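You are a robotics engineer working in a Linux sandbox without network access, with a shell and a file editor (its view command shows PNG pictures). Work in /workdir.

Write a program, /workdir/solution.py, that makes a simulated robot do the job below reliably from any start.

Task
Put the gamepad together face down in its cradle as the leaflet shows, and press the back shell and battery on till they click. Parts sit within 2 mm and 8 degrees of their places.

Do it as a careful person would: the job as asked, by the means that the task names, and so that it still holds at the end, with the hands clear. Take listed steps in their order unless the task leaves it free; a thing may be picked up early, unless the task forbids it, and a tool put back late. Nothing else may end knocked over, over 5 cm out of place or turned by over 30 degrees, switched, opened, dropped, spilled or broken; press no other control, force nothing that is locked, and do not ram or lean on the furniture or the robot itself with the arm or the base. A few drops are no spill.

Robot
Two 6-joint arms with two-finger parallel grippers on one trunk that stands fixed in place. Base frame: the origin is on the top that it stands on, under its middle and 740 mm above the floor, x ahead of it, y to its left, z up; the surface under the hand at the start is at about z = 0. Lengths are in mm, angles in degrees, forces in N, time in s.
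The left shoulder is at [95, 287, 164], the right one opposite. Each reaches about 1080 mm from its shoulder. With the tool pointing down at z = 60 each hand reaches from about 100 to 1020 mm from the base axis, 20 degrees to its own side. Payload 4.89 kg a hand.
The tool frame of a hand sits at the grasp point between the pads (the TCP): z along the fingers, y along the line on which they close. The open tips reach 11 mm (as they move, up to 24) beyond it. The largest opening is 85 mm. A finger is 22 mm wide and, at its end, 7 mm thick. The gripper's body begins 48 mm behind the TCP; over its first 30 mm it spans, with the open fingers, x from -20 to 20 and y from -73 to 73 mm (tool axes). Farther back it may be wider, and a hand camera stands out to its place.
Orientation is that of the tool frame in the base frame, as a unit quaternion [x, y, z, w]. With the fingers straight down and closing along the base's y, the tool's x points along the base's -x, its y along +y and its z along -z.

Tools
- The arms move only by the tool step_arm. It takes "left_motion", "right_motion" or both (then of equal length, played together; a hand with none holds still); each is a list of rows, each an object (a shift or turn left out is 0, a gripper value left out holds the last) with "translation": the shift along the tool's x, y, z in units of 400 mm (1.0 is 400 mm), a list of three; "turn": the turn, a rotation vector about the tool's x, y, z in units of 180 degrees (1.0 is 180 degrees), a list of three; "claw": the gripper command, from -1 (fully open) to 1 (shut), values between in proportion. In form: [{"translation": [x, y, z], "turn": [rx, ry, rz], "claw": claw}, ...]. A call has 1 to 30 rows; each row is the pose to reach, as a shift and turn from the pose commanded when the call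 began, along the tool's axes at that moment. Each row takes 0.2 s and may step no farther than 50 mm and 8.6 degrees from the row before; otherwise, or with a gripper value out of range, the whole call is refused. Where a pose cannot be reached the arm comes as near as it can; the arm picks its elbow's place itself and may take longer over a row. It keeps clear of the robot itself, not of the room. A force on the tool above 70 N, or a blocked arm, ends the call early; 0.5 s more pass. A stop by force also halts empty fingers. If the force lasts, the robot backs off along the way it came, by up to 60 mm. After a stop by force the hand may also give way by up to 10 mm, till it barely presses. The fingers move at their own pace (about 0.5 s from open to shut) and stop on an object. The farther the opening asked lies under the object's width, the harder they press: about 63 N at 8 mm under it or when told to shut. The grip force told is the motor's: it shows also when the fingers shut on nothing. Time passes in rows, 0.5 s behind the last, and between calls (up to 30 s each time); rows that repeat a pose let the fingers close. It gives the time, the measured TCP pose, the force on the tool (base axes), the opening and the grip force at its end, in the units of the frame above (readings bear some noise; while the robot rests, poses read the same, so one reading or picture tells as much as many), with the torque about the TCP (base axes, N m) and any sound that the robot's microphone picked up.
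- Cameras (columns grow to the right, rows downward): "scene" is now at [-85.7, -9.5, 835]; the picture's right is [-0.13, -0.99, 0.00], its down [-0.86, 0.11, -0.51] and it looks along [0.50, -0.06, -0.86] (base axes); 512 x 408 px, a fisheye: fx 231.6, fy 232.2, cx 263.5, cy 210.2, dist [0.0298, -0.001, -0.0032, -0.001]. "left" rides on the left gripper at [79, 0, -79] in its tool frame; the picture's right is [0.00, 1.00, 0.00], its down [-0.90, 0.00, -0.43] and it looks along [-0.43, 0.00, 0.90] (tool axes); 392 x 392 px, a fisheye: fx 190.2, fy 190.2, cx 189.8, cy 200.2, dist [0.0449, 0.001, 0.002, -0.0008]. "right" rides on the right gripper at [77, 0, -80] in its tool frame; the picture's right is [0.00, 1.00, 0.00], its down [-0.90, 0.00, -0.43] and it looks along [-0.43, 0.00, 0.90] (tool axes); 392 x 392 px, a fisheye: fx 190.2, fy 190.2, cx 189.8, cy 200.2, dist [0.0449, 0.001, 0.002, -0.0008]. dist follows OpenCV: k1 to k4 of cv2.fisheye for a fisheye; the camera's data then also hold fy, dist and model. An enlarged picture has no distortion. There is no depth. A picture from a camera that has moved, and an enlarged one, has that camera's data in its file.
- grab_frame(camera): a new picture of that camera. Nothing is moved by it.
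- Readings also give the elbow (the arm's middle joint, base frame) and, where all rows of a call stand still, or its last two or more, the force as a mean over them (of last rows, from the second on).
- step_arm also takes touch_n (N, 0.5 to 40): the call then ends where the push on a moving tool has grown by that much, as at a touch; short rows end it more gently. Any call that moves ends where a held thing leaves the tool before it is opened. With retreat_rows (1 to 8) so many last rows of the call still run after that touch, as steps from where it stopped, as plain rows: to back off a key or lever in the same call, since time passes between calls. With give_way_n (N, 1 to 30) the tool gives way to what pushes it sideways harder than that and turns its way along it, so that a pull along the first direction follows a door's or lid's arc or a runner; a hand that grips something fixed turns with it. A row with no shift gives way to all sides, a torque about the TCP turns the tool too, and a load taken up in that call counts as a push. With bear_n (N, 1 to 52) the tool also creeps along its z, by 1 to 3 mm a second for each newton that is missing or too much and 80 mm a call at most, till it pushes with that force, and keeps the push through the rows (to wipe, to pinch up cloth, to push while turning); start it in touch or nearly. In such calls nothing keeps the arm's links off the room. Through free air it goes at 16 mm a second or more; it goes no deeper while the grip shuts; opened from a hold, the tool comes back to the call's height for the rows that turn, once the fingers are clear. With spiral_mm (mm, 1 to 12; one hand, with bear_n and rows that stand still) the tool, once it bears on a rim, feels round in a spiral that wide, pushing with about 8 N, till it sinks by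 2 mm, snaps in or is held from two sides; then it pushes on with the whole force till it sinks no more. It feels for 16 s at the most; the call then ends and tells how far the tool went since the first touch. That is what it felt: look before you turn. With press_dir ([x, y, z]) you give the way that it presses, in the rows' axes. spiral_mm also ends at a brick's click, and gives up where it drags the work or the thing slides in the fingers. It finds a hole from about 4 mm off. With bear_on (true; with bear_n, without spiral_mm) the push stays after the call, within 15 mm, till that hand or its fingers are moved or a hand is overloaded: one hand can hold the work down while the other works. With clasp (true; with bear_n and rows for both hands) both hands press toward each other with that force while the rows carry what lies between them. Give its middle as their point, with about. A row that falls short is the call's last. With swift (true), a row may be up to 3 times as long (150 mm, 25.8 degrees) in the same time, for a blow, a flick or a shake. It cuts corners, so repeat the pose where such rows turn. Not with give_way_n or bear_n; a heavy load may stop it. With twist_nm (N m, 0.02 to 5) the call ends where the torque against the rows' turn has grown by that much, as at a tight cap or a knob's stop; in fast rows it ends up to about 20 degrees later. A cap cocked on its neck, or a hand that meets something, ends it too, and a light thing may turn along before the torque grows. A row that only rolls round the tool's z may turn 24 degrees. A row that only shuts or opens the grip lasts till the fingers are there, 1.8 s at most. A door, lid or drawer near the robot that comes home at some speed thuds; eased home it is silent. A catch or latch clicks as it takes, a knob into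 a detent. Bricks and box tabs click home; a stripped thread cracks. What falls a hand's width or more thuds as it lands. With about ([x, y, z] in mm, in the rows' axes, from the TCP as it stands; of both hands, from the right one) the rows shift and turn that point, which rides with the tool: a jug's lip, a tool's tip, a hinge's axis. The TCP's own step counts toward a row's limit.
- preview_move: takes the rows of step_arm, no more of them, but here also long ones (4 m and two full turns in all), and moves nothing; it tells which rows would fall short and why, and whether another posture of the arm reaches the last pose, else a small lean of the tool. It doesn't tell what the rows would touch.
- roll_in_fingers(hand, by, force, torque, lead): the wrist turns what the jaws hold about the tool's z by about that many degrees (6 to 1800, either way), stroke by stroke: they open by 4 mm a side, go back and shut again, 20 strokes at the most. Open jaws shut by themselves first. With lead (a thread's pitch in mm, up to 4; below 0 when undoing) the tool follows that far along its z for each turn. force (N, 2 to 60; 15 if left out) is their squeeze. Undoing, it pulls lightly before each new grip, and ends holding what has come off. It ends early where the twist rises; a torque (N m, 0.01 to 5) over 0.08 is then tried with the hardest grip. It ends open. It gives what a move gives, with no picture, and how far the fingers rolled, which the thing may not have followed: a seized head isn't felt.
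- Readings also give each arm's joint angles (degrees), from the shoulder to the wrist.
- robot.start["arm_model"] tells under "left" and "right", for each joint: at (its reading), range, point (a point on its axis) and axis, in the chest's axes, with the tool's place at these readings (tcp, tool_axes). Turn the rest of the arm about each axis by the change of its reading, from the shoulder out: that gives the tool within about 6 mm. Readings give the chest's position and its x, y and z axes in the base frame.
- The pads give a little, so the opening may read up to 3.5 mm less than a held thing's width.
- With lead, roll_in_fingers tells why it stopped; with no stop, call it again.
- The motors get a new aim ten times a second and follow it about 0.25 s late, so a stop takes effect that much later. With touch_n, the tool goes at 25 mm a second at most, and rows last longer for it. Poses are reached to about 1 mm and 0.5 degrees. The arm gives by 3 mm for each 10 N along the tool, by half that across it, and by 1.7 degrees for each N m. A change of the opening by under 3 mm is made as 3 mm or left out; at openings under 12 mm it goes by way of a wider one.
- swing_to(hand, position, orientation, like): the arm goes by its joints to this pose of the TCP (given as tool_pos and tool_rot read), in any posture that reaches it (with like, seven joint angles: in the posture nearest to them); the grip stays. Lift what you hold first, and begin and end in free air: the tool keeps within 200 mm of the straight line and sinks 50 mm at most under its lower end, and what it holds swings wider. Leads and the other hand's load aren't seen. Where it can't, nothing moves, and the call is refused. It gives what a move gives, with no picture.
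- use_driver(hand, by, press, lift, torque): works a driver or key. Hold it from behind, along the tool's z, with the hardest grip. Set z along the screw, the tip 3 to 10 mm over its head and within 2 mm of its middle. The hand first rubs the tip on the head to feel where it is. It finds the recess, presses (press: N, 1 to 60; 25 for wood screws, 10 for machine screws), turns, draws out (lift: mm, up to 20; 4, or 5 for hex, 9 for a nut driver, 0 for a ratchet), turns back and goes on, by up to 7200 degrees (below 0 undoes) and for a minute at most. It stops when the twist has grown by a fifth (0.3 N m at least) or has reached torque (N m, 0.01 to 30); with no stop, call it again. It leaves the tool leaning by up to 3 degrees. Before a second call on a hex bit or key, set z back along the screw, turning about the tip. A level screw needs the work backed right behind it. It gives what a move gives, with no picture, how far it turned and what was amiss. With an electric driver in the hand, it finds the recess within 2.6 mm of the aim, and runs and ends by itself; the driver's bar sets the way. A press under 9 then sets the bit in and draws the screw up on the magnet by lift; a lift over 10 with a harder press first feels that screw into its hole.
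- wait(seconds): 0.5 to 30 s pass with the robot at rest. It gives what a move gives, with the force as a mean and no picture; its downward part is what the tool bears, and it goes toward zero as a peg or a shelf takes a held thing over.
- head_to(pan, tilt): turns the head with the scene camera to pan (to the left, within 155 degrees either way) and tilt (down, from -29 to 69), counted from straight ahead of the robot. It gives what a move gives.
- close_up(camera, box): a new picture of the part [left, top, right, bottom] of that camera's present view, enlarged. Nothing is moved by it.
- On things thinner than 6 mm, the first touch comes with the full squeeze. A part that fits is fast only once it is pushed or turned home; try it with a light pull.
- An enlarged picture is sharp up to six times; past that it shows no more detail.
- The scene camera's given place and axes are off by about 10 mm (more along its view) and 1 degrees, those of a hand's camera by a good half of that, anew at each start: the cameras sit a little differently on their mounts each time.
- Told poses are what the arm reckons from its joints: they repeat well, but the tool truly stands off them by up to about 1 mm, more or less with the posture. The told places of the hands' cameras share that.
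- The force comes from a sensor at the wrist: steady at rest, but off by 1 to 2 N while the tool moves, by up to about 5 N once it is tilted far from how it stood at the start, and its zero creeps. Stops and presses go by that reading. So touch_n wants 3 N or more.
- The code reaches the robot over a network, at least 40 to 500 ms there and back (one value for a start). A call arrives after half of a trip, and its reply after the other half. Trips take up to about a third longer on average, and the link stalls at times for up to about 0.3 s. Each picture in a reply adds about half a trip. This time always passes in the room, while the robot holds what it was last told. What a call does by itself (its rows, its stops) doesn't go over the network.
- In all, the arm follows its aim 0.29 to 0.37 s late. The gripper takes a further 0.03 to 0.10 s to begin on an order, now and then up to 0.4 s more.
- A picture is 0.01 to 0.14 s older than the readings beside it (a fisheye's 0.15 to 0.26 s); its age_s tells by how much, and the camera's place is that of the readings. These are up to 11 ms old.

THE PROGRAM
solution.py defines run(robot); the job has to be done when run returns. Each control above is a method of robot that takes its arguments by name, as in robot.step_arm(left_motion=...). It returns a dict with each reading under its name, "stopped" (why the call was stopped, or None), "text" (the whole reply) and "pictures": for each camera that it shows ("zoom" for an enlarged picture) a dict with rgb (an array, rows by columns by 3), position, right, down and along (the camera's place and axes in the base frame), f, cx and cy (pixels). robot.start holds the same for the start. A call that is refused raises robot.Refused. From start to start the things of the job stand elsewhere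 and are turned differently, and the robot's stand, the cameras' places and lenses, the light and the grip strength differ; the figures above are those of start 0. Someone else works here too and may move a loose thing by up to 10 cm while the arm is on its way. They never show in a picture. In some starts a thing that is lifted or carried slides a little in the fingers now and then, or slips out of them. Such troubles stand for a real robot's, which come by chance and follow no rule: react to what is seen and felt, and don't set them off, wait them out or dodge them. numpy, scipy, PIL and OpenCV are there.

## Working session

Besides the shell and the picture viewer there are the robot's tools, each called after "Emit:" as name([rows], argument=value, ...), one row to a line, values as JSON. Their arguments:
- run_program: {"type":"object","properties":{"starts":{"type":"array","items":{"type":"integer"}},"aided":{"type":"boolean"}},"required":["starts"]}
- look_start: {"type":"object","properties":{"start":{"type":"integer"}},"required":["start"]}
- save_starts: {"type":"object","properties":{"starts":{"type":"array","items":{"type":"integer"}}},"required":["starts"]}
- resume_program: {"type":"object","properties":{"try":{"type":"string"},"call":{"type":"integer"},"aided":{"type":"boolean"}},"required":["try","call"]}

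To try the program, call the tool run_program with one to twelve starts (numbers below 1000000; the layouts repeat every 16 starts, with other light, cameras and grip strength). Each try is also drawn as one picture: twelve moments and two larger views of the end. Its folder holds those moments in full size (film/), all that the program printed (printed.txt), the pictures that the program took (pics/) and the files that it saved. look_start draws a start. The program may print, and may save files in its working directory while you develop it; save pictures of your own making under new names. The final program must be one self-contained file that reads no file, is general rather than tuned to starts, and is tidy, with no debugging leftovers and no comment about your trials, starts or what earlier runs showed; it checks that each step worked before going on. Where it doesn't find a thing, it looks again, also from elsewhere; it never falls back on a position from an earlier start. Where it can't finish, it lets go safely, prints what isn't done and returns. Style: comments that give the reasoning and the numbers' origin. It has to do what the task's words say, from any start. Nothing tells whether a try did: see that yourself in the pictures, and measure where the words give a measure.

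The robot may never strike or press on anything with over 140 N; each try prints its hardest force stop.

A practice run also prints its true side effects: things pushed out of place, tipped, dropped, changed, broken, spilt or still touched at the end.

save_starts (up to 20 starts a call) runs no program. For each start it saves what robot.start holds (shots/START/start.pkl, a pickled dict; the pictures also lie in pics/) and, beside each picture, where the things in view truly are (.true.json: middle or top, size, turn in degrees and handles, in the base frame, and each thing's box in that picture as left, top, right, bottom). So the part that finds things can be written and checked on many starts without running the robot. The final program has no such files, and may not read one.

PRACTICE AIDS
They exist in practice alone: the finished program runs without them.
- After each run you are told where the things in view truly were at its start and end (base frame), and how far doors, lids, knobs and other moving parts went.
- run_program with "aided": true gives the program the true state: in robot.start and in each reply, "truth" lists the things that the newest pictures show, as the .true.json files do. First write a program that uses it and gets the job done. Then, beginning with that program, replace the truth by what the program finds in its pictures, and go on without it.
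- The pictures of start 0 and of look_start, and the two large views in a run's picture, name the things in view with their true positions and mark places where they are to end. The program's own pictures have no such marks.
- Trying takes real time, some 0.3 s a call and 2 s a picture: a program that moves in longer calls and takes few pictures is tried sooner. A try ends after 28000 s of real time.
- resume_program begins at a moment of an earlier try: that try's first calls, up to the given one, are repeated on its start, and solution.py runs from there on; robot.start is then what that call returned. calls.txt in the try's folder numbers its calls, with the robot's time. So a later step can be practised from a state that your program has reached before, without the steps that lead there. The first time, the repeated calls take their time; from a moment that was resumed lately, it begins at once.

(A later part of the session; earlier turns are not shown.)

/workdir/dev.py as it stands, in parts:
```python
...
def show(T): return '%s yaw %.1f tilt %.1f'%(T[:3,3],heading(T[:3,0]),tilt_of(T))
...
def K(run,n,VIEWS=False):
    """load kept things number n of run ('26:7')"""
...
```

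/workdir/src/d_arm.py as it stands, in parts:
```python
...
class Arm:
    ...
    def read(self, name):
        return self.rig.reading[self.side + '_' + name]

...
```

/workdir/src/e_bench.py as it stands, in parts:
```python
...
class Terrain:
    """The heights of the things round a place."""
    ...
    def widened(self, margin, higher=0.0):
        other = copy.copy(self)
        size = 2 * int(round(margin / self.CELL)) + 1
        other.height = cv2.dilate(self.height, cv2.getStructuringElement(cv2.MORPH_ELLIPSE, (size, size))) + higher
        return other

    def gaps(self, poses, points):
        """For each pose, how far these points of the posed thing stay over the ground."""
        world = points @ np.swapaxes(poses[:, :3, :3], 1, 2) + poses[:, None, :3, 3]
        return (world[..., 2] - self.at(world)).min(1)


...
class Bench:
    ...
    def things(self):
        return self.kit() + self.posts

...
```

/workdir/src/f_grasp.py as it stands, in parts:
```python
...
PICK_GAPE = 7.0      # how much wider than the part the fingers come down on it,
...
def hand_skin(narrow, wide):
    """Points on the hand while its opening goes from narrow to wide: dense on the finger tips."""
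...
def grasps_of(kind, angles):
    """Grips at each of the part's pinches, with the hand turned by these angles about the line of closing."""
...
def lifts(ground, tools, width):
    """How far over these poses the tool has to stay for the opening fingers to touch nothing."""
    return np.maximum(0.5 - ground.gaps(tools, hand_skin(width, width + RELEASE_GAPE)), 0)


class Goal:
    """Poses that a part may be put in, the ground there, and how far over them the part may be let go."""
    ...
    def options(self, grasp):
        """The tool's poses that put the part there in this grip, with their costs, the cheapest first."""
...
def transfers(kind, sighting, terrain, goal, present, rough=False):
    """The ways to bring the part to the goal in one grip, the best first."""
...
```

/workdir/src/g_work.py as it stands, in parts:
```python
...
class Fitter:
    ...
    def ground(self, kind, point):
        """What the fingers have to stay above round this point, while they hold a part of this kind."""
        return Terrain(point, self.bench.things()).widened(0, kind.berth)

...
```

```bash
cd /workdir && cat src/d_arm.py
```

```text
# ---------------------------------------------------------------------------
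# The arms
# ---------------------------------------------------------------------------

DOWN = np.diag([-1.0, 1.0, -1.0])    # fingers down, closing along y, camera on the robot's side
ROW_MM, ROW_DEG = 40.0, 7.5          # under step_arm's limits of 50 mm and 8.6 degrees a row
HOVER_Z = 85.0                       # TCP height that keeps the finger tips over all that lies on the table
TRAVEL_Z = 110.0                     # TCP height that clears everything on the table but the leaflet
OVER_ALL_Z = 350.0                   # and one that clears the leaflet too, beside which the hand may start
POLE_ROOM = 230.0                    # from this x on, the hand can turn without meeting the robot's pole
FOOT_ROOM = 250.0                    # nearer to the arm's foot, the raised hand gets caught beside its shoulder
OPEN_PLACE = np.array([340.0, 0.0, 250.0])    # ahead of the pole and clear of both arms' feet
TOUCH_N = 3.0                        # the least touch that the wrist's sensor tells from its own wander
AIMED_POINT = 11 * Z                 # the arm is steered by the open finger tips: turning about them is exact
CAMERA_AT = np.array([77.0, 0.0, -80.0])     # a hand camera's nominal place in tool axes,
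CAMERA_LEAN = 25.5                           # and its lean toward the fingers


class Failed(Exception):
    """A step that could not be done."""


class Lost(Failed):
    """A part that no search has found, so that trying again is of no use."""


# A picture or a pose that fits nothing may also leave a computation without an answer.
MISHAPS = (Failed, ArithmeticError, LookupError, TypeError, ValueError, cv2.error)


def tool_rotation(yaw, pitch=0.0):
    """Fingers down, turned by yaw; with pitch > 0 the camera's side is raised."""
    return rot(Z, yaw) @ rot(Y, pitch) @ DOWN


def yaw_and_lean(R):
    """Splits a tool rotation into a turn about the vertical and the lean that remains."""
    lean = turn_onto(-Z, R[:, 2])
    yaw = heading((lean.T @ R @ DOWN)[:, 0])
    return yaw, rotvec(rot(Z, -yaw) @ R @ DOWN)


def straight(start, end, step=ROW_MM):
    """Poses on the straight way to end, at most one row apart."""
    turn = rotvec(end[:3, :3] @ start[:3, :3].T)
    shift = end[:3, 3] - start[:3, 3]
    count = int(np.ceil(max(np.linalg.norm(shift) / step, np.linalg.norm(turn) / ROW_DEG, 1)))
    return [pose(start[:3, 3] + shift * k / count, rot(turn * k / count) @ start[:3, :3])
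            for k in range(1, count + 1)]


def through(*poses):
    """The rows from the first pose through the others."""
    return [T for a, b in zip(poses, poses[1:]) if not np.allclose(a, b, atol=1e-3) for T in straight(a, b)]


def clear_of_pole(T):
    """Whether the hand's corners keep off the robot's pole, which is 30 mm in radius over its foot."""
    corners = apply(T, [[0, 0, 0], [0, 60, -60], [0, -60, -60], [100, 0, -95], [-60, 0, -100], [0, 0, -160]])
    return np.linalg.norm(corners[:, :2], axis=1).min() > 45


class Chain:
    """An arm's kinematics, from the joint axes that the robot tells."""

    def __init__(self, model, chest):
        turning = [k for k, axis in enumerate(model['axis']) if np.any(axis)]
        self.turning = turning
        self.zero = np.array(model['at'], float)[turning]
        self.limits = np.array(model['range'], float)[turning]
        self.points = apply(chest, model['point'])[turning]
        self.axes = unit(np.array(model['axis'])[turning] @ chest[:3, :3].T)
        axes = Rotation.from_matrix(np.array(model['tool_axes']).T).as_matrix()
        self.tool = chest @ pose(model['tcp'], axes)
        self.base = self.points[0] * [1, 1, 0]

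    def forward(self, joints):
        """The tool's pose, and each joint's point and axis."""
        T, points, axes = np.eye(4), np.empty((6, 3)), np.empty((6, 3))
        for k in range(6):
            points[k], axes[k] = apply(T, self.points[k]), T[:3, :3] @ self.axes[k]
            R = cv2.Rodrigues(self.axes[k] * np.radians(joints[k] - self.zero[k]))[0]
            T = T @ pose(self.points[k] - R @ self.points[k], R)
        return T @ self.tool, points, axes

    def solve(self, target, joints):
        """The joints, near the given ones, that reach the target, with their points; else None."""
        for _ in range(12):
            T, points, axes = self.forward(joints)
            turn = cv2.Rodrigues(target[:3, :3] @ T[:3, :3].T)[0].ravel()
            error = np.r_[target[:3, 3] - T[:3, 3], 200 * turn]
            if np.abs(error).max() < 1.0:
                inside = (joints > self.limits[:, 0] + 2) & (joints < self.limits[:, 1] - 2)
                return (joints, points) if inside.all() else None
            jacobian = np.vstack([np.cross(axes, T[:3, 3] - points).T, 200 * axes.T])
            step = np.degrees(np.linalg.solve(jacobian.T @ jacobian + np.eye(6), jacobian.T @ error))
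            joints = joints + step * min(1.0, 25 / np.abs(step).max())
        return None


class Rig:
    """The robot with its latest readings, and what is known of the room."""

    def __init__(self, robot):
        self.robot = robot
        self.reading = robot.start
        self.snaps = 0            # how often a catch has been heard to take
        self.wall_y = -540.0      # until the cradle is found: a wall may stand this near the right arm's foot
        self.left, self.right = Arm(self, 'left'), Arm(self, 'right')

    def call(self, tool, **arguments):
        try:
            reply = getattr(self.robot, tool)(**arguments)
        except self.robot.Refused as refusal:
            raise Failed('%s was refused: %s' % (tool, refusal)) from refusal
        if 'left_tool_pos' in reply:
            self.reading = reply
        heard = reply['text'].partition('heard:')[2]
        if heard: note('HEARD', heard)
        self.snaps += 'snap' in heard or 'click' in heard
        return reply


class Arm:
    def __init__(self, rig, side):
        self.rig, self.side = rig, side
        start = rig.robot.start
        chest = pose(start['chest position'], np.array(start['chest axes'], float).T)
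        self.chain = Chain(start['arm_model'][side], chest)
        self.lens = start['pictures'][side]
        self.mount = pose(CAMERA_AT, rot(Y, -CAMERA_LEAN) @ rot(Z, 90))
        self.told_offsets = []
        self.correction = np.eye(4)
        self.white = np.full(3, 200.0)
        self.aim = self.pose    # the commanded pose, from which a call's rows are counted
        self.came_by = []

    @property
    def force(self):
        return np.array(self.read('force'), float)

    def read(self, name):
        return self.rig.reading[self.side + '_' + name]

    @property
    def pose(self):
        return pose(self.read('tool_pos'), Rotation.from_quat(self.read('tool_rot')).as_matrix())

    @property
    def joints(self):
        return np.array(self.read('joint angles'), float)[self.chain.turning]

    @property
    def opening(self):
        return float(self.read('grip_width'))

    # Planning

    def trace(self, poses, joints=None):
        """The joints at the end of these poses; None if one is out of reach or too near the room."""
        least = 0.0
        if joints is None:
            # An arm that already stands nearer than it should may move, as long as it comes no nearer.
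            joints = self.joints
            least = np.minimum(self.margins(self.pose, self.chain.forward(joints)[1]) - 5, 0)
        for T in poses:
            solved = self.chain.solve(T, joints)
            if solved is None:
                return None
            joints, margins = solved[0], self.margins(T, solved[1])
            if (margins < least).any():
                return None
            least = np.clip(margins - 5, least, 0)
        return joints

    def can_stand(self, T):
        """Whether some posture like the present one reaches T, clear of the room."""
        yaw, lean = yaw_and_lean(T[:3, :3])
        here = self.pose
        swing = wrap(heading(T[:3, 3] - self.chain.base) - heading(here[:3, 3] - self.chain.base))
        guess = self.joints + np.r_[swing, 0, 0, 0, 0, swing - yaw + yaw_and_lean(here[:3, :3])[0]]
        guess[5] = wrap(guess[5])
        return self.trace([T], guess) is not None

    def margins(self, T, points):
        """How much room the hand at T and the joints at these points have to spare from the table, the wall and the leaflet."""
        # The joints' housings are 60 mm in radius; 25 mm more are kept free.
        links = np.vstack([points[2:], points[2] + points[1] - points[0]])
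        hand = apply(T, [[0, 0, 0], [0, 60, -60], [0, -60, -60], CAMERA_AT, [0, 0, -160]])
        margins = [points[2:, 2].min() - 100, links[:, 1].min() - self.rig.wall_y - 85, hand[:, 1].min() - self.rig.wall_y - 50]
        # The leaflet leans back from x = 480 on the table to x = 625 at its top, 265 mm up.
        # Up there a light knock would topple it, so 25 mm more are kept free.
        for spots, radius in ((hand, np.array([15, 12, 12, 30, 50])), (points[3:], 70)):
            margins.append((np.maximum(spots[:, 2] - 290, 480 + 0.45 * spots[:, 2] - spots[:, 0]) - radius).min())
        return np.array(margins)

    def sweep(self, start, end, whole_turns):
        """Poses on an arc round the arm's foot, so that the hand never cuts close to it."""
        a, b = start[:3, 3] - self.chain.base, end[:3, 3] - self.chain.base
        (yaw_a, lean_a), (yaw_b, lean_b) = yaw_and_lean(start[:3, :3]), yaw_and_lean(end[:3, :3])
        first = np.r_[np.hypot(*a[:2]), heading(a), a[2], yaw_a, lean_a]
        change = np.r_[np.hypot(*b[:2]), heading(b), b[2], yaw_b, lean_b] - first
        change[3] = wrap(change[3]) + 360 * whole_turns
        way = np.linalg.norm([change[0], np.radians(change[1]) * (first[0] + max(change[0], 0)), change[2]])
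        count = int(np.ceil(max(way / ROW_MM, np.linalg.norm(change[3:]) / ROW_DEG, 1)))
        steps = first + np.arange(1, count + 1)[:, None] / count * change
        return [pose(self.chain.base + rot(Z, s[1]) @ [s[0], 0, s[2]], rot(Z, s[3]) @ rot(s[4:]) @ DOWN)
                for s in steps]

    def routes(self, start, end, height):
        """Ways from start to end: up, over and down, with the hand turning either way round.

        Beside the robot's pole the hand has no room to turn, so there it may first go straight out ahead.
        """
        detours = (False, True) if min(start[0, 3], end[0, 3]) < POLE_ROOM else (False,)
        for lift in (0, 70, 160):
            over_start, over_end = (shifted(T, Z * max(0, height + lift - T[2, 3])) for T in (start, end))
            for detour in detours:
                out, back = (shifted(T, X * detour * max(0, POLE_ROOM - T[0, 3])) for T in (over_start, over_end))
                for whole_turns in (0, 1, -1):
                    yield (through(start, over_start, out) + self.sweep(out, back, whole_turns)
                           + through(back, over_end, end))

    def plan(self, end, then=(), opening=None, height=TRAVEL_Z):
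        """A way to end that the arm can go, and from which it can go on through the poses of then."""
        here, onward = self.pose, through(end, *then)
        # Where the arm would meet the robot's body, it may first step toward the open, or go back the way that it came.
        aside = shifted(here, 80 * unit((OPEN_PLACE - here[:3, 3]) * [1, 1, 0]) + 15 * Z)
        back = [shifted(T, Z * max(0, min(height, here[2, 3] + 10 * k) - T[2, 3])) for k, T in enumerate(self.came_by[::-1])]
        for lead in ([here], [here, aside], [here] + back):
            routes = (through(*lead) + route for route in self.routes(lead[-1], end, height))
            routes = (route for route in routes if all(map(clear_of_pole, route)) and self.trace(route + onward) is not None)
            for route in itertools.islice(routes, 3 if len(lead) == 1 else 1):
                # A preview takes 30 rows, but long ones.
                rows = route[::-int(np.ceil(len(route) / (30 - len(then))))][::-1] + list(then)
                blocked = self.first_blocked(rows, opening)
                if blocked is None:
                    return route
                if blocked >= len(rows) - len(then):
                    return None
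        return None

    def first_blocked(self, poses, opening=None):
        """Asks the robot at which of these poses, counted from 0, it would first meet itself or its stand; else None."""
        reply = self.rig.call('preview_move', **{self.side + '_motion': self.rows(poses, opening)})
        found = re.search(r'fall short\D*(\d+)', reply['text'])
        return found and int(found.group(1)) - 1

    # Moving

    def rows(self, poses, opening=None):
        back, turn, rows = inv(self.aim), np.zeros(3), []
        for T in poses:
            # Past half a turn, the rotation vector has to go on growing rather than flip.
            short = rotvec((back @ T)[:3, :3])
            turn = min(short, short - 360 * unit(short), key=lambda v: np.linalg.norm(v - turn))
            rows.append({'translation': ((back @ T)[:3, 3] / 400).tolist(), 'turn': (turn / 180).tolist()})
        if opening is not None:
            for row in rows:
                row['claw'] = float(np.clip(1 - opening / 42.5, -1, 1))
        return rows

    def play(self, poses, opening=None, **options):
        """Goes through the poses; gives the reason if the robot stopped early."""
        while poses:
            # A call holds 30 rows, and a row's turn is counted from the call's start.
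            count = 20 if len(poses) > 24 else len(poses)
            stopped = self.rig.call('step_arm', **{self.side + '_motion': self.rows(poses[:count], opening)}, **options)['stopped']
            reached, aim = self.pose, poses[count - 1]
            if stopped and 'as was asked' not in stopped: note('STOP', stopped[:150], shown(reached))
            if stopped and "row's line" in stopped:
                aim = min(np.linspace(self.aim, aim, 200), key=lambda T: distance(T, reached))
            # After a press, a stop by force or a row that fell short, the command is where the tool stands.
            kept = 'bear_n' not in options and distance(aim, reached) < 2.5 and turn_between(aim, reached) < 1.5
            self.aim = aim if kept else reached
            if stopped:
                return stopped
            poses = poses[count:]
        return None

    def anchor(self):
        """Makes the commanded pose the measured one, so that the next short moves end as near their aims as can be."""
        self.aim = self.pose
        self.rig.call('swing_to', hand=self.side, position=self.read('tool_pos'), orientation=self.read('tool_rot'),
                      like=self.read('joint angles'))

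    def poise(self, T, point, lean):
        """Goes to T. Poses are reached to half a millimetre each way; for this point (in tool axes), a slight lean makes that up."""
        self.move(T, step=8)
        self.anchor()
        pivot = apply(self.aim, AIMED_POINT)
        lever, miss = apply(self.aim, point) - pivot, apply(T, point) - apply(self.aim, point)
        turn = np.degrees(np.cross(lever, miss - Z * (miss @ lever) / lever[2]) / (lever @ lever))
        self.move(nudged(self.aim, pivot, np.r_[0, 0, 0, unit(turn) * min(np.linalg.norm(turn), lean)]))

    def follow(self, poses, opening=None):
        """Goes through the poses in free air, and comes to rest so that a picture is of that place."""
        stopped = self.play(poses + poses[-1:] * 2, opening)
        if stopped:
            raise Failed(stopped)
        if np.linalg.norm(self.pose[:3, 3] - poses[-1][:3, 3]) > 8:
            raise Failed('the %s arm fell short of its aim' % self.side)

    def go(self, route, opening=None):
        self.came_by = route[-25:]
        self.follow(route, opening)

    def move(self, end, opening=None, step=ROW_MM):
        self.follow(straight(self.aim, end, step), opening)

    def travel(self, end, opening=None, height=TRAVEL_Z):
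        route = self.plan(end, opening=opening, height=height)
        if route is None:
            raise Failed('no way for the %s arm' % self.side)
        self.go(route, opening)

    def touch_down(self, point, yaws, leeway):
        """Sets the shut finger tips on something whose top is within leeway of the point, in the first yaw that serves."""
        for yaw in yaws:
            over, under = (pose(point + Z * (tip_depth(0) + rise), tool_rotation(yaw)) for rise in (leeway + 2, -leeway))
            route = self.can_stand(over) and self.plan(over, [under, shifted(over, 45 * Z)], 0, HOVER_Z)
            if route:
                self.go(route, 0)
                if not self.play(straight(over, under, 0.8) + [under], touch_n=TOUCH_N):
                    raise Failed('the fingers found nothing to touch')
                return
        raise Failed('no way for the %s arm' % self.side)

    def lift_off(self):
        """Rises after a press, which leaves the commanded pose as deep as the arm gave (up to 16 mm)."""
        self.play(straight(self.aim, shifted(self.aim, 45 * Z), 10) + [shifted(self.aim, 45 * Z)] * 2)
        self.anchor()
        self.move(self.aim, 45)

    def feel_height(self, point, yaws, leeway):
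        self.touch_down(point, yaws, leeway)
        height = self.pose[2, 3] - tip_depth(0)
        self.move(shifted(self.aim, 40 * Z), 40)
        return height

    # The hand's camera

    def told_camera(self, data):
        axes = Rotation.from_matrix(np.stack([data['right'], data['down'], data['along']], 1)).as_matrix()
        return pose(data['position'], axes)

    def picture(self, data):
        """The picture with its camera's true pose.

        The told camera pose is finer than the told tool pose, but stands off it by a fixed shift.
        """
        told = self.told_camera(data)
        self.told_offsets.append(told[:3, 3] - apply(self.pose, CAMERA_AT))
        told = shifted(told, -np.mean(self.told_offsets, 0))
        picture = Picture(data, told @ self.correction)
        picture.told, picture.white = told, self.white
        picture.tool, picture.opening = told @ inv(self.mount), self.opening
        return picture

    def grab(self):
        return self.picture(self.rig.call('grab_frame', camera=self.side)['pictures'][self.side])

    def zoom(self, points, margin=5.0):
        """An enlarged picture that holds these points, with a margin (mm) round them."""
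        wide = Picture(self.lens, self.pose @ self.mount @ self.correction)
        points = np.atleast_2d(points)
        pixels = wide.project(points)
        size = np.array(wide.rgb.shape[1::-1])
        # Past six times an enlarged picture shows no more detail.
        half = np.ptp(pixels, axis=0).max() / 2 + margin * wide.f[0] / np.linalg.norm(points.mean(0) - wide.eye)
        half = np.clip(half, size.min() / 12, size.min() / 2 - 1)
        centre = np.clip((pixels.min(0) + pixels.max(0)) / 2, half, size - half)
        box = [int(round(v)) for v in (*(centre - half), *(centre + half))]
        return self.picture(self.rig.call('close_up', camera=self.side, box=box)['pictures']['zoom'])

    def viewpoints(self, target, eye, yaws=None):
        """Tool poses with the camera at eye and the target well in view, those with the least turning first."""
        present = yaw_and_lean(self.pose[:3, :3])[0]
        found = []
        for yaw in (present + np.arange(-150, 181, 30) if yaws is None else yaws):
            for pitch in (0, 15, -15, 30, 45):
                R = tool_rotation(yaw, pitch)
                view = Picture(self.lens, pose(eye - R @ CAMERA_AT, R) @ self.mount)
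                view.tool, view.opening = view.camera @ inv(self.mount), self.opening
                off_axis = angle_between(target - eye, view.camera[:3, 2])
                ring = target + np.c_[circle(0, 0, 22)[::4], np.zeros(9)]
                roomy = view.tool[2, 3] > HOVER_Z and np.linalg.norm((view.tool[:3, 3] - self.chain.base)[:2]) > FOOT_ROOM
                if off_axis < 38 and roomy and not view.behind_hand(ring).any():
                    found.append((abs(wrap(yaw - present)) + abs(pitch) + off_axis ** 2 / 30, view.tool))
        return [T for _, T in sorted(found, key=lambda pair: pair[0])]

    def look_from(self, target, eye, yaws=None):
        """Takes the camera to eye, facing the target. Tells whether the arm could get there."""
        tried = 0
        for T in self.viewpoints(target, eye, yaws):
            if self.can_stand(T):
                route = self.plan(T, height=HOVER_Z)
                if route:
                    self.go(route)
                    return True
                tried += 1
                if tried == 4:
                    break
        return False

    def withdraw(self):
        """Takes the hand well clear of the work."""
        here = self.pose
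        for end in (pose(OPEN_PLACE, tool_rotation(0)), pose(OPEN_PLACE, here[:3, :3]), shifted(here, 80 * Z)):
            route = self.plan(end)
            if route:
                return self.go(route)
        raise Failed('no way for the %s arm' % self.side)

    def park(self):
        """Swings the arm round its foot to behind the robot, where its elbow and shoulder are out of the way."""
        outward = 1 if self.side == 'left' else -1
        for azimuth, height in itertools.product((140 * outward, 120 * outward, 95 * outward), (400, OVER_ALL_Z)):
            route = self.plan(pose(self.chain.base + rot(Z, azimuth) @ [400, 0, height], tool_rotation(azimuth)), height=height)
            if route:
                return self.go(route)
        raise Failed('no way for the %s arm' % self.side)
```

```bash
cd /workdir && cat runs/050*/log.txt | cut -c1-200 | head -80; ls runs/050*/ ; cat dev.py
```

```text
[1002] start
[1038] examine circuit board [ 299. -311.   20.] -> [299.61, -310.62, 19.45] y-0.1 t0.0 support 0.57 inside 0.85 score 0.91
[1039]   share 0.80 sunk 0.00
[1047] chose False cost 3.7 w 40 lean 0/0 yaw 90/90 refused 0 [ 0.   0.  17.7]
[1051] again [ 0.11  0.98 -0.34] turn 0.3 tilt 0.3 support 0.70 share 0.86 in 0.57
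[1055] down [ 0.05 -0.01 -0.13] 0.43 [0.2 0.1 0.3] None
[1058] closed 40.0 20.1 [-0.2  0.2  0.1]
[1073] begin [-0.   -0.06  0.27] [-0.16  0.   -0.  ] [-0.2  0.3 -0.4]
[1078] lower to 0.0: [-0.5   0.    2.47] [ 0.1 -0.7  0.4] stopped in row 11 (right hand): the force on the tool change
[1086] ===== circuit board t 1056.5
[1096] examine circuit board [379. -36.  18.] -> [380.02, -36.23, 11.32] y-1.2 t0.0 support 0.45 inside 0.81 score 0.76
[1097]   share 0.76 sunk 0.00
[1115] drag [-7.41  6.71  0.    0.    0.    0.  ]
[1161] examine circuit board [373. -30.  12.] -> [378.43, -35.75, 10.78] y1.0 t0.0 support 0.42 inside 0.79 score 0.70
[1161]   share 0.62 sunk 0.00
[1184] drag [ 0.71 -9.97  0.    0.    0.    0.  ]
[1244] examine circuit board [379. -46.  12.] -> [379.97, -36.1, 11.56] y-1.3 t0.0 support 0.42 inside 0.80 score 0.72
[1244]   share 0.69 sunk 0.00
[1276] drag [6.17 7.87 0.   0.   0.   0.  ]
[1326] examine circuit board [386. -28.  12.] -> [379.85, -35.19, 12.16] y-0.2 t2.6 support 0.56 inside 0.80 score 0.88
[1327]   share 0.80 sunk 0.00
[1346] TROUBLE the fingers found nothing to touch
[1362] examine circuit board [380. -35.  15.] -> [379.97, -35.25, 12.34] y179.7 t2.3 support 0.42 inside 0.83 score 0.75
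[1363]   share 0.63 sunk 0.00
[1385] drag [ 8.34 -5.52  0.    0.    0.    0.  ]
[1432] examine circuit board [388. -41.  14.] -> [380.41, -35.46, 12.77] y179.7 t2.5 support 0.42 inside 0.79 score 0.74
[1432]   share 0.62 sunk 0.00
[1456] TROUBLE the fingers found nothing to touch
[1475] examine circuit board [380. -36.  15.] -> [380.63, -35.44, 11.89] y-0.2 t2.5 support 0.56 inside 0.83 score 0.89
[1475]   share 0.80 sunk 0.00
[1496] TROUBLE the fingers found nothing to touch
[1514] examine circuit board [381. -36.  15.] -> [380.43, -35.75, 12.36] y-0.2 t2.6 support 0.55 inside 0.83 score 0.88
[1514]   share 0.80 sunk 0.00
[1534] TROUBLE the fingers found nothing to touch
[1549] examine circuit board [380. -36.  15.] -> [380.54, -35.8, 12.01] y-0.2 t2.5 support 0.55 inside 0.83 score 0.88
[1549]   share 0.80 sunk 0.00
[1568] TROUBLE the fingers found nothing to touch
[1582] examine circuit board [381. -36.  15.] -> [380.55, -35.51, 12.02] y-0.2 t2.5 support 0.55 inside 0.83 score 0.88
[1583]   share 0.80 sunk 0.00
[1603] TROUBLE the fingers found nothing to touch
[1618] examine circuit board [381. -36.  15.] -> [380.37, -35.68, 12.43] y-0.2 t2.5 support 0.55 inside 0.83 score 0.89
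[1618]   share 0.79 sunk 0.00
[1640] TROUBLE the fingers found nothing to touch
[1658] examine circuit board [380. -36.  15.] -> [380.47, -35.55, 12.67] y179.7 t2.5 support 0.42 inside 0.83 score 0.75
[1659]   share 0.60 sunk 0.00
[1679] TROUBLE the fingers found nothing to touch
[1697] examine circuit board [381. -36.  14.] -> [380.4, -35.42, 12.64] y179.7 t2.4 support 0.42 inside 0.83 score 0.75
[1697]   share 0.61 sunk 0.00
[1720] TROUBLE the fingers found nothing to touch
[1736] examine circuit board [380. -36.  14.] -> [380.42, -35.71, 12.29] y-0.2 t2.4 support 0.56 inside 0.83 score 0.90
[1736]   share 0.79 sunk 0.00
[1754] TROUBLE the fingers found nothing to touch
[1767] examine circuit board [380. -36.  15.] -> [380.29, -35.55, 12.98] y179.6 t2.1 support 0.42 inside 0.83 score 0.75
[1768]   share 0.60 sunk 0.00
[1787] TROUBLE the fingers found nothing to touch
[1801] examine circuit board [380. -36.  14.] -> [380.36, -35.69, 12.5] y179.7 t2.3 support 0.42 inside 0.83 score 0.76
[1801]   share 0.62 sunk 0.00
[1816] TROUBLE the fingers found nothing to touch
[1828] examine circuit board [380. -36.  14.] -> [380.57, -35.57, 12.66] y179.7 t2.4 support 0.42 inside 0.83 score 0.75
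[1828]   share 0.60 sunk 0.00
[1841] TROUBLE the fingers found nothing to touch
[1854] examine circuit board [381. -36.  14.] -> [380.37, -35.62, 12.4] y-0.2 t2.5 support 0.54 inside 0.83 score 0.88
[1854]   share 0.79 sunk 0.00
[1865] TROUBLE the fingers found nothing to touch
[1876] examine circuit board [380. -36.  15.] -> [380.43, -35.59, 12.39] y-0.2 t2.5 support 0.54 inside 0.83 score 0.88
[1876]   share 0.80 sunk 0.00
[1887] TROUBLE the fingers found nothing to touch
[1899] examine circuit board [380. -36.  15.] -> [380.66, -35.53, 12.33] y179.7 t2.4 support 0.43 inside 0.83 score 0.76
[1899]   share 0.62 sunk 0.00
[1910] TROUBLE the fingers found nothing to touch
calls.txt
film
film.png
k001_survey.pkl
k002_examine.pkl
k003_choose.pkl
k004_again.pkl
k005_examine.pkl
k006_choose.pkl
k007_choose.pkl
k008_choose.pkl
k009_choose.pkl
k010_choose.pkl
k011_choose.pkl
k012_choose.pkl
k013_choose.pkl
k014_choose.pkl
k015_examine.pkl
k016_choose.pkl
k017_choose.pkl
k018_choose.pkl
k019_choose.pkl
k020_choose.pkl
k021_choose.pkl
k022_choose.pkl
k023_choose.pkl
k024_choose.pkl
k025_examine.pkl
k026_choose.pkl
k027_choose.pkl
k028_choose.pkl
k029_choose.pkl
k030_choose.pkl
k031_choose.pkl
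k032_choose.pkl
k033_choose.pkl
k034_choose.pkl
k035_examine.pkl
k036_choose.pkl
k037_choose.pkl
k038_choose.pkl
k039_choose.pkl
k040_choose.pkl
k041_choose.pkl
k042_choose.pkl
k043_choose.pkl
k044_choose.pkl
k045_examine.pkl
k046_choose.pkl
k047_choose.pkl
k048_choose.pkl
k049_choose.pkl
k050_choose.pkl
k051_choose.pkl
k052_choose.pkl
k053_choose.pkl
k054_choose.pkl
k055_examine.pkl
k056_choose.pkl
k057_choose.pkl
k058_choose.pkl
k059_choose.pkl
k060_choose.pkl
k061_choose.pkl
k062_choose.pkl
k063_choose.pkl
k064_choose.pkl
k065_examine.pkl
k066_choose.pkl
k067_choose.pkl
k068_choose.pkl
k069_choose.pkl
k070_choose.pkl
k071_choose.pkl
k072_choose.pkl
k073_choose.pkl
k074_choose.pkl
k075_examine.pkl
k076_choose.pkl
k077_choose.pkl
k078_choose.pkl
k079_choose.pkl
k080_choose.pkl
k081_choose.pkl
k082_choose.pkl
k083_choose.pkl
k084_choose.pkl
k085_examine.pkl
k086_choose.pkl
k087_choose.pkl
k088_choose.pkl
k089_choose.pkl
k090_choose.pkl
k091_choose.pkl
k092_choose.pkl
k093_choose.pkl
k094_choose.pkl
k095_examine.pkl
k096_choose.pkl
k097_choose.pkl
k098_choose.pkl
k099_choose.pkl
k100_choose.pkl
k101_choose.pkl
k102_choose.pkl
k103_choose.pkl
k104_choose.pkl
k105_examine.pkl
k106_choose.pkl
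k107_choose.pkl
k108_choose.pkl
k109_choose.pkl
k110_choose.pkl
k111_choose.pkl
k112_choose.pkl
k113_choose.pkl
k114_choose.pkl
k115_examine.pkl
k116_choose.pkl
k117_choose.pkl
k118_choose.pkl
k119_choose.pkl
k120_choose.pkl
k121_choose.pkl
k122_choose.pkl
k123_choose.pkl
k124_choose.pkl
k125_examine.pkl
k126_choose.pkl
k127_choose.pkl
k128_choose.pkl
k129_choose.pkl
k130_choose.pkl
k131_choose.pkl
k132_choose.pkl
k133_choose.pkl
k134_choose.pkl
k135_examine.pkl
k136_choose.pkl
k137_choose.pkl
k138_choose.pkl
k139_choose.pkl
k140_choose.pkl
k141_choose.pkl
k142_choose.pkl
k143_choose.pkl
k144_choose.pkl
k145_examine.pkl
k146_choose.pkl
k147_choose.pkl
k148_choose.pkl
k149_choose.pkl
k150_choose.pkl
k151_choose.pkl
k152_choose.pkl
k153_choose.pkl
k154_choose.pkl
k155_examine.pkl
k156_choose.pkl
k157_choose.pkl
k158_choose.pkl
k159_choose.pkl
k160_choose.pkl
k161_choose.pkl
k162_choose.pkl
k163_choose.pkl
k164_choose.pkl
k165_examine.pkl
k166_choose.pkl
k167_choose.pkl
k168_choose.pkl
k169_choose.pkl
k170_choose.pkl
k171_choose.pkl
k172_choose.pkl
k173_choose.pkl
k174_choose.pkl
k175_examine.pkl
k176_choose.pkl
k177_choose.pkl
k178_choose.pkl
k179_choose.pkl
k180_choose.pkl
k181_choose.pkl
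k182_choose.pkl
k183_choose.pkl
k184_choose.pkl
k185_examine.pkl
k186_choose.pkl
k187_choose.pkl
k188_choose.pkl
k189_choose.pkl
k190_choose.pkl
k191_choose.pkl
k192_choose.pkl
k193_choose.pkl
k194_choose.pkl
k195_examine.pkl
k196_choose.pkl
k197_choose.pkl
k198_choose.pkl
k199_choose.pkl
k200_choose.pkl
k201_choose.pkl
k202_choose.pkl
k203_choose.pkl
k204_choose.pkl
log.txt
pics
printed.txt
solution.py
import pickle,glob,time
import numpy as np
np.set_printoptions(precision=2,suppress=True,linewidth=170)
for f in sorted(glob.glob('/workdir/src/[a-y]*_*.py')): exec(compile(open(f).read(),f,'exec'))
def P(d):
    p=Picture(d,pose(d['position'],np.stack([d['right'],d['down'],d['along']],1)))
    if 'tool' in d: p.tool=pose(*d['tool']); p.opening=d.get('w',85)
    return p
def draw(p,items,s=2,g=1.0,crop=None,others=()):
    im=cv2.resize((255*(p.rgb/255.)**(1/g)).astype(np.uint8),None,fx=s,fy=s,interpolation=cv2.INTER_CUBIC)
    for solid,T in items:
        e=Edges(p,solid,T,others)
        if not len(e): continue
        for q,o in zip(p.project(apply(T,e.points)),e.outline):
            cv2.circle(im,tuple(np.round(((q+.5)*s-.5)*8).astype(int)),8,(255,0,0) if o else (0,128,255),-1,cv2.LINE_AA,3)
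    if crop: c=int(crop*s); im=im[c:-c,c:-c]
    return im[::-1,::-1]
def save(n,im): cv2.imwrite('/workdir/v/'+n+'.png',np.ascontiguousarray(im[...,::-1]))
def tile(ims,n):
    h=max(i.shape[0] for i in ims); w=max(i.shape[1] for i in ims)
    ims=[np.pad(i,((0,h-i.shape[0]),(0,w-i.shape[1]),(0,0))) for i in ims]; ims+=[ims[0]*0]*(-len(ims)%n)
    return np.vstack([np.hstack(ims[i:i+n]) for i in range(0,len(ims),n)])
def show(T): return '%s yaw %.1f tilt %.1f'%(T[:3,3],heading(T[:3,0]),tilt_of(T))
def dims(pics,solid,Ts,reaches=(1.5,1,.6,.4),groups=None,minn=12):
    """per edge group: shift (dx,dy,dz) and growth"""
    import copy
    if not isinstance(Ts,list): Ts=[Ts]*len(pics)
    for g in np.unique(solid.group):
        if g%3==2 or (groups and g not in groups): continue
        V=[(Edges(p,solid,T,keep=solid.group==g),T) for p,T in zip(pics,Ts)]; V=[(v,T) for v,T in V if len(v)>2]
        if sum(len(v) for v,_ in V)<minn: continue
        x=np.zeros(4)
        def setp(x):
            for v,T in V: v.points=solid.points[v.index]+x[:3]+x[3]*solid.face_a[v.index]
        def mis(x): setp(x); return np.concatenate([v.misses(T) for v,T in V])
        for r in reaches:
            setp(x)
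            for v,T in V: v.match(T,r)
            h=mis(x); J=np.array([mis(x+.01*e)-h for e in np.eye(4)]).T/.01; w=np.concatenate([v.weights for v,_ in V])
            x=x+robust_step(h,J,w,r,0.05)
        h=mis(x); q=solid.points[solid.group==g]
        sup=(w*np.exp(-(h/.2)**2)).mean()
        if sup>.15 and abs(x).max()>.17: print(' %s c%.0f,%.0f z%.1f s%.0fx%.0f -> %.1f %.1f %.1f g%.2f s%.1f'%('T' if g%3==0 else 'B',*((q.max(0)+q.min(0))/2)[:2],q[0,2],*np.ptp(q,axis=0)[:2],*x,sup))
def U(d):
    p=Picture(dict(rgb=cv2.imdecode(d['rgb'],1),f=d['f'][0],fy=d['f'][1],cx=d['centre'][0],cy=d['centre'][1],dist=d['dist'],model='fisheye' if d['dist'] is not None else ''),d['camera'])
    p.tool,p.opening,p.told=d['tool'],d['opening'],d['told']; return p
def Zp(run): return pickle.load(open(glob.glob('/workdir/runs/%03d_*/z.pkl'%run)[0],'rb'))
def Zs(run): return {int(f.split('start')[1].split('/')[0]):pickle.load(open(f,'rb')) for f in glob.glob('/workdir/runs/%03d_*/z.pkl'%run)}
def white_of(v):
    px=np.vstack([U(d).rgb.reshape(-1,3) for d in v['survey'][:3]]).astype(float)
    px=px[(px.max(1)<250)&(px.min(1)>.6*px.max(1))]; b=px.sum(1); return np.median(px[b>np.percentile(b,60)],0)
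def UW(ds,w):
    o=[U(d) for d in ds]
    for p in o: p.white=w
    return o
def kind_of(n):
    for k in [*BUTTONS.values()]:
        if n.split()[0]==k.name.split()[0]: return k
    for w,k in (('strip',STRIP),('cross',CROSS),('motor',MOTOR),('shoulder',KEY),('contact',PAD),('circuit',CIRCUIT),('face',FACE),('back',BACK),('battery',BATTERY)):
        if w in n: return k
import hashlib,os
_IDX={}; VIEWS=False
def rundir(r):
    r=str(r); a=r.split(':'); return glob.glob('/workdir/runs/%03d_*%s'%(int(a[0]),'start'+a[1] if len(a)>1 else ''))[0]
def pic_index(d):
    if d not in _IDX:
        f=d+'/index.pkl'
        if not os.path.exists(f): pickle.dump({hashlib.md5(np.ascontiguousarray(cv2.imread(p)[...,::-1]).tobytes()).hexdigest():p for p in glob.glob(d+'/pics/*.png')},open(f,'wb'))
        _IDX[d]=pickle.load(open(f,'rb'))
    return _IDX[d]
def K(run,n,VIEWS=False):
    """load kept things number n of run ('26:7')"""
    d=rundir(run); f=glob.glob(d+'/k%03d_*.pkl'%n)[0]; overs=[]
    class L(pickle.Unpickler):
        def persistent_load(self,p):
            if p[0]=='name': return eval(p[1],globals())
            if p[0]=='over':
                o=Overhead.__new__(Overhead); overs.append((o,p)); return o
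            _,h,cam,f,c,dist,tool,opening,white=p
            q=Picture(dict(rgb=cv2.imread(pic_index(d)[h])[...,::-1],f=f[0],fy=f[1],cx=c[0],cy=c[1],dist=dist,model='fisheye' if dist is not None else ''),cam)
            q.tool,q.opening,q.white=tool,opening,white; q.file=pic_index(d)[h][-13:]; return q
    t=L(open(f,'rb')).load()
    b=next((x for x in t if isinstance(x,Bench)),None) or next((x.bench for x in t if isinstance(x,Fitter)),None)
    for o,p in overs if VIEWS else []: o.__init__(p[1],p[2]+p[3]/2,p[3]//2,b.board)
    return t
def kept(run): print(' '.join(os.path.basename(f)[1:-4] for f in sorted(glob.glob(rundir(run)+'/k*.pkl'))))
```

```bash
cd /workdir && cat > t52.py <<'EOF'
exec(open('dev.py').read())
f,kind,s,poses,tool,joints=K('50',6)
b=f.bench
print(kind.name,show(s.T),len(s.clutter))
terrain=Terrain(s.T[:3,3],b.things())
allp=kind.pinches
for i in (3,4,5):
    kind.pinches=allp[i:i+1]
    gs=list(grasps_of(kind,(0,-8,8)))
    print(i,len(gs))
    goal=Goal(poses,f.ground(kind,poses[0][:3,3]),kind.drop)
    for g in gs:
        tools=np.array([s.T@g.T])
        skin=hand_skin(g.width,g.width+PICK_GAPE)
        print('  ',g.T[:3,3],'cost %.1f'%g.cost,'room',terrain.widened(1.5).gaps(tools,skin),len(goal.options(g)), lifts(goal.tight,goal.poses@g.T,g.width))
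    print(len(transfers(kind,s,terrain,goal,tool)))
EOF
python3 t52.py
```

```text
circuit board [380.02 -36.23   9.2 ] yaw -1.2 tilt 0.0 12337
3 0
0
4 2
   [-15.    50.    25.95] cost 8.4 room [1.11] 1 [0.]
   [-15.    50.    25.95] cost 8.4 room [1.11] 1 [0.]
2
5 0
0
```

```bash
cd /workdir && sed -n '/^def recognise/,/^def shows_pills/p' src/c_vision.py; sed -n '/^def judged/,/^def recognise/p' src/c_vision.py | head -40; sed -n '/^class Overhead/,$p' src/c_vision.py
```

```text
def recognise(pictures, kind, spot, reach, levels, others=(), leaning=False):
    """The best pose for a part of this kind that lies near the spot on one of these levels."""
    solid, blur = kind.solid, 1.7 if kind.small else 3.0
    reaches = (2.0, 1.4, 1.0, 0.6, 0.4) if kind.small else (4.0, 3.0, 2.0, 1.4, 1.0, 0.6, 0.4)

    def fitted(T, ways=FREE):
        return judged(pictures, kind, fit_pose(pictures, solid, T, ways, reaches, others))

    fits = []
    for roll in kind.rolls:
        # What shows of the part is worked out on the highest level, where the ground hides nothing.
        guesses = [lying_at(solid, R, spot, max(levels)) for R in kind.attitudes(roll, leaning)]
        shifts = grid_of(reach, blur, np.array(levels) - max(levels))
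        fits += [fitted(rough.T) for rough in search_pose(pictures, solid, guesses, shifts, blur, colours=kind.colours)[:3]]
    best = max(fits, key=lambda fit: fit.score)
    # A part that has fallen onto others may lean farther than any of the guesses.
    for _ in range(3 * (leaning and best.share < 0.55)):
        guesses = [nudged(best.T, apply(best.T, solid.middle), np.r_[0, 0, 0, lean * bearing(azimuth, 90)])
                   for lean in (7, 15) for azimuth in range(0, 360, 45)]
        shifts = grid_of(2 * blur, blur, blur * np.arange(-2, 4))
        fits = [fitted(rough.T) for rough in search_pose(pictures, solid, guesses, shifts, blur, colours=kind.colours)[:3]]
        before, best = best, max([best] + fits, key=lambda fit: fit.score)
        if best.score < before.score + 0.02:
            break
    if kind.spins == ROUND:
        # A round part has much the same outline end for end.
        flipped = best.T @ pose(2 * solid.middle, rot(X, 180))
        rough = search_pose(pictures, solid, [flipped], grid_of(3, 1, (-1.5, 0, 1.5)), 1.0)[0]
        best = max(best, fitted(rough.T), key=lambda fit: fit.score)
    if tilt_of(best.T) < 8:
        # A slight tilt is more often the fit's than the part's.
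        level = fitted(nudged(best.T, apply(best.T, solid.middle), np.r_[0, 0, 0, rotvec(turn_onto(best.T[:3, 2], Z))]), LEVEL)
        if level.support > 0.8 * best.support:
            return level
    return best
def judged(pictures, kind, fit):
    fit.inside, around = colour_match(pictures, kind, fit.T)
    fit.score = fit.support + COLOUR_WEIGHT * (fit.inside - around + (kind is MOTOR and brass_on_top(pictures, fit.T)))
    return fit


def lying_at(solid, R, spot, level):
    """The pose with that rotation whose middle is over the spot and whose lowest corner is on that level."""
    middle = R @ solid.middle
    return pose((spot[0] - middle[0], spot[1] - middle[1], level - (solid.corners @ R[2]).min()), R)


def recognise(pictures, kind, spot, reach, levels, others=(), leaning=False):
class Overhead(Picture):
    """A picture redrawn as from straight above, a pixel to the millimetre on the kit board's level."""

    def __init__(self, picture, centre, half, board):
        self.source, self.low = picture, np.round(centre[:2]) - half
        image, self.shown = from_above(picture, self.low, self.low + 2 * half, BOARD_TOP, 1.0)
        eye = picture.eye
        super().__init__({'rgb': image, 'f': eye[2] - BOARD_TOP, 'cx': eye[1] - self.low[1], 'cy': eye[0] - self.low[0]},
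                         pose(eye, np.stack([Y, X, -Z], 1)))
        self.white = picture.white
        # The ground is the green board, the green mat or the pale table.
        on_board = cv2.erode(self.silhouette(BOARD, board), np.ones((5, 5))) > 0
        self.foreign = self.solid_patches(~self.coloured([GREEN]) & (on_board | ~self.coloured([PALE])))
        # A part of the ground's own colour still stands out by its shading.
        ground = Picture({'rgb': cv2.medianBlur(image, 45), 'f': 1, 'cx': 0, 'cy': 0}, self.camera)
        self.odd = self.foreign | self.solid_patches(np.linalg.norm(self.smooth - ground.smooth, axis=2) > 28)

    def cells(self, points):
        """The rows and columns at which these points show."""
        cells = np.clip(self.project(points) + 0.5, 0, len(self.rgb) - 1).astype(int)
        return cells[:, 1], cells[:, 0]

    def solid_patches(self, mask):
        """The mask without what is as thin as the mat's lines."""
        return cv2.morphologyEx((mask & self.shown).astype(np.uint8), cv2.MORPH_OPEN, np.ones((3, 3))) > 0

    def without(self, mask, things):
        for solid, T in things:
            mask = mask & (cv2.dilate(self.silhouette(solid, T), np.ones((5, 5))) == 0)
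        return mask

    def stands_alone(self, kind, T):
        """A merit for a part of this kind at T: it has bare ground round it, and a motor shows its brass weight."""
        away = cv2.distanceTransform(1 - self.silhouette(kind.solid, T), cv2.DIST_L2, 3)
        band = (away > 2) & (away < 6) & self.shown
        brass = (kind is MOTOR) * (self.coloured([BRASS]) & (away == 0)).sum() / max((away == 0).sum(), 1)
        return min(2 * brass, 0.25) - 0.5 * (self.foreign & band).sum() / max(band.sum(), 1)

    def spots(self, kind, known):
        """The middles of patches that stand out and have this kind's colour, apart from the known things."""
        mask = self.solid_patches(self.without(self.coloured(kind.colours) & self.odd, known))
        size = int(0.9 * np.sqrt(np.prod((kind.solid.high - kind.solid.low)[:2]))) | 1
        share = cv2.GaussianBlur(mask.astype(np.float32), (0, 0), size / 3.5)
        peaks = np.argwhere((share == cv2.dilate(share, np.ones((size, size)))) & (share > 0.2))
        return self.low + np.array(spread(peaks, size)).reshape(-1, 2)


def spread(items, apart, place=lambda item: item):
    """The items in their order, without those that lie near an earlier one."""
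    kept = []
    for item in items:
        if all(np.linalg.norm(place(item) - place(other)) > apart for other in kept):
            kept.append(item)
    return kept


def fit_camera(pictures, solid, T, correction, reaches=(2.0, 1.5, 1.0, 0.6, 0.4, 0.3)):
    """Finds how a hand camera truly sits on its mount, and with it the pose of a solid that lies at a known height."""
    def changed(step):
        mount = correction @ pose(step[:3], rot(step[3:6]))
        for picture in pictures:
            picture.camera = picture.told @ mount
        return mount, nudged(T, T[:3, 3], LYING @ step[6:])

    def misses(step):
        place = changed(step)[1]
        return np.concatenate([view.misses(place) for view in views])

    for reach in reaches:
        changed(np.zeros(9))
        views = [Edges(picture, solid, T) for picture in pictures]
        for view in views:
            view.match(T, reach)
        here = misses(np.zeros(9))
        jacobian = np.array([misses(0.01 * way) - here for way in np.eye(9)]).T / 0.01
        correction, T = changed(robust_step(here, jacobian, np.concatenate([v.weights for v in views]), reach))
    return correction, T


def colour_match(pictures, kind, T):
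    """How much of the part's silhouette has its colour, and how much of a band round it."""
    shares = []
    for picture in pictures:
        silhouette, coloured = picture.silhouette(kind.solid, T), picture.coloured(kind.colours)
        mm = picture.px_per_mm(apply(T, kind.solid.middle))
        away = cv2.distanceTransform(1 - silhouette, cv2.DIST_L2, 3)
        band = (away > 0.5 * mm + 1) & (away < 3 * mm + 1)
        if silhouette.any() and band.any():
            shares.append([coloured[silhouette > 0].mean(), coloured[band].mean()])
    return np.mean(shares, 0) if shares else np.zeros(2)


def shows_pills(pictures, T):
    """Whether a contact pad lies right way up: its outline is the same either way, but its black pills are on top."""
    spots = apply(T, np.c_[np.vstack([ROUND_OF_FOUR, 0.3 * ROUND_OF_FOUR]), np.repeat([4.5, 2.9], 4)])
    shades = np.array([sample(picture.rgb, picture.project(spots)[None]).mean(2)[0] for picture in pictures])
    return np.median(shades[:, :4] / (shades[:, 4:] + 1)) < 0.75


def brass_on_top(pictures, T):
    """How much more brass shows at a motor's top, where its weight is, than at its foot."""
    ends = apply(T, [np.c_[circle(0, 0, 3)[::6], np.full(6, z)] for z in (16, 2)])
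    shares = [sample(picture.coloured([BRASS]).astype(np.float32), picture.project(ends)).mean(1) for picture in pictures]
    return np.mean(shares, 0) @ [1, -1]


def judged(pictures, kind, fit):
    fit.inside, around = colour_match(pictures, kind, fit.T)
    fit.score = fit.support + COLOUR_WEIGHT * (fit.inside - around + (kind is MOTOR and brass_on_top(pictures, fit.T)))
    return fit


def lying_at(solid, R, spot, level):
    """The pose with that rotation whose middle is over the spot and whose lowest corner is on that level."""
    middle = R @ solid.middle
    return pose((spot[0] - middle[0], spot[1] - middle[1], level - (solid.corners @ R[2]).min()), R)


def recognise(pictures, kind, spot, reach, levels, others=(), leaning=False):
    """The best pose for a part of this kind that lies near the spot on one of these levels."""
    solid, blur = kind.solid, 1.7 if kind.small else 3.0
    reaches = (2.0, 1.4, 1.0, 0.6, 0.4) if kind.small else (4.0, 3.0, 2.0, 1.4, 1.0, 0.6, 0.4)

    def fitted(T, ways=FREE):
        return judged(pictures, kind, fit_pose(pictures, solid, T, ways, reaches, others))

    fits = []
    for roll in kind.rolls:
        # What shows of the part is worked out on the highest level, where the ground hides nothing.
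        guesses = [lying_at(solid, R, spot, max(levels)) for R in kind.attitudes(roll, leaning)]
        shifts = grid_of(reach, blur, np.array(levels) - max(levels))
        fits += [fitted(rough.T) for rough in search_pose(pictures, solid, guesses, shifts, blur, colours=kind.colours)[:3]]
    best = max(fits, key=lambda fit: fit.score)
    # A part that has fallen onto others may lean farther than any of the guesses.
    for _ in range(3 * (leaning and best.share < 0.55)):
        guesses = [nudged(best.T, apply(best.T, solid.middle), np.r_[0, 0, 0, lean * bearing(azimuth, 90)])
                   for lean in (7, 15) for azimuth in range(0, 360, 45)]
        shifts = grid_of(2 * blur, blur, blur * np.arange(-2, 4))
        fits = [fitted(rough.T) for rough in search_pose(pictures, solid, guesses, shifts, blur, colours=kind.colours)[:3]]
        before, best = best, max([best] + fits, key=lambda fit: fit.score)
        if best.score < before.score + 0.02:
            break
    if kind.spins == ROUND:
        # A round part has much the same outline end for end.
        flipped = best.T @ pose(2 * solid.middle, rot(X, 180))
        rough = search_pose(pictures, solid, [flipped], grid_of(3, 1, (-1.5, 0, 1.5)), 1.0)[0]
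        best = max(best, fitted(rough.T), key=lambda fit: fit.score)
    if tilt_of(best.T) < 8:
        # A slight tilt is more often the fit's than the part's.
        level = fitted(nudged(best.T, apply(best.T, solid.middle), np.r_[0, 0, 0, rotvec(turn_onto(best.T[:3, 2], Z))]), LEVEL)
        if level.support > 0.8 * best.support:
            return level
    return best
```

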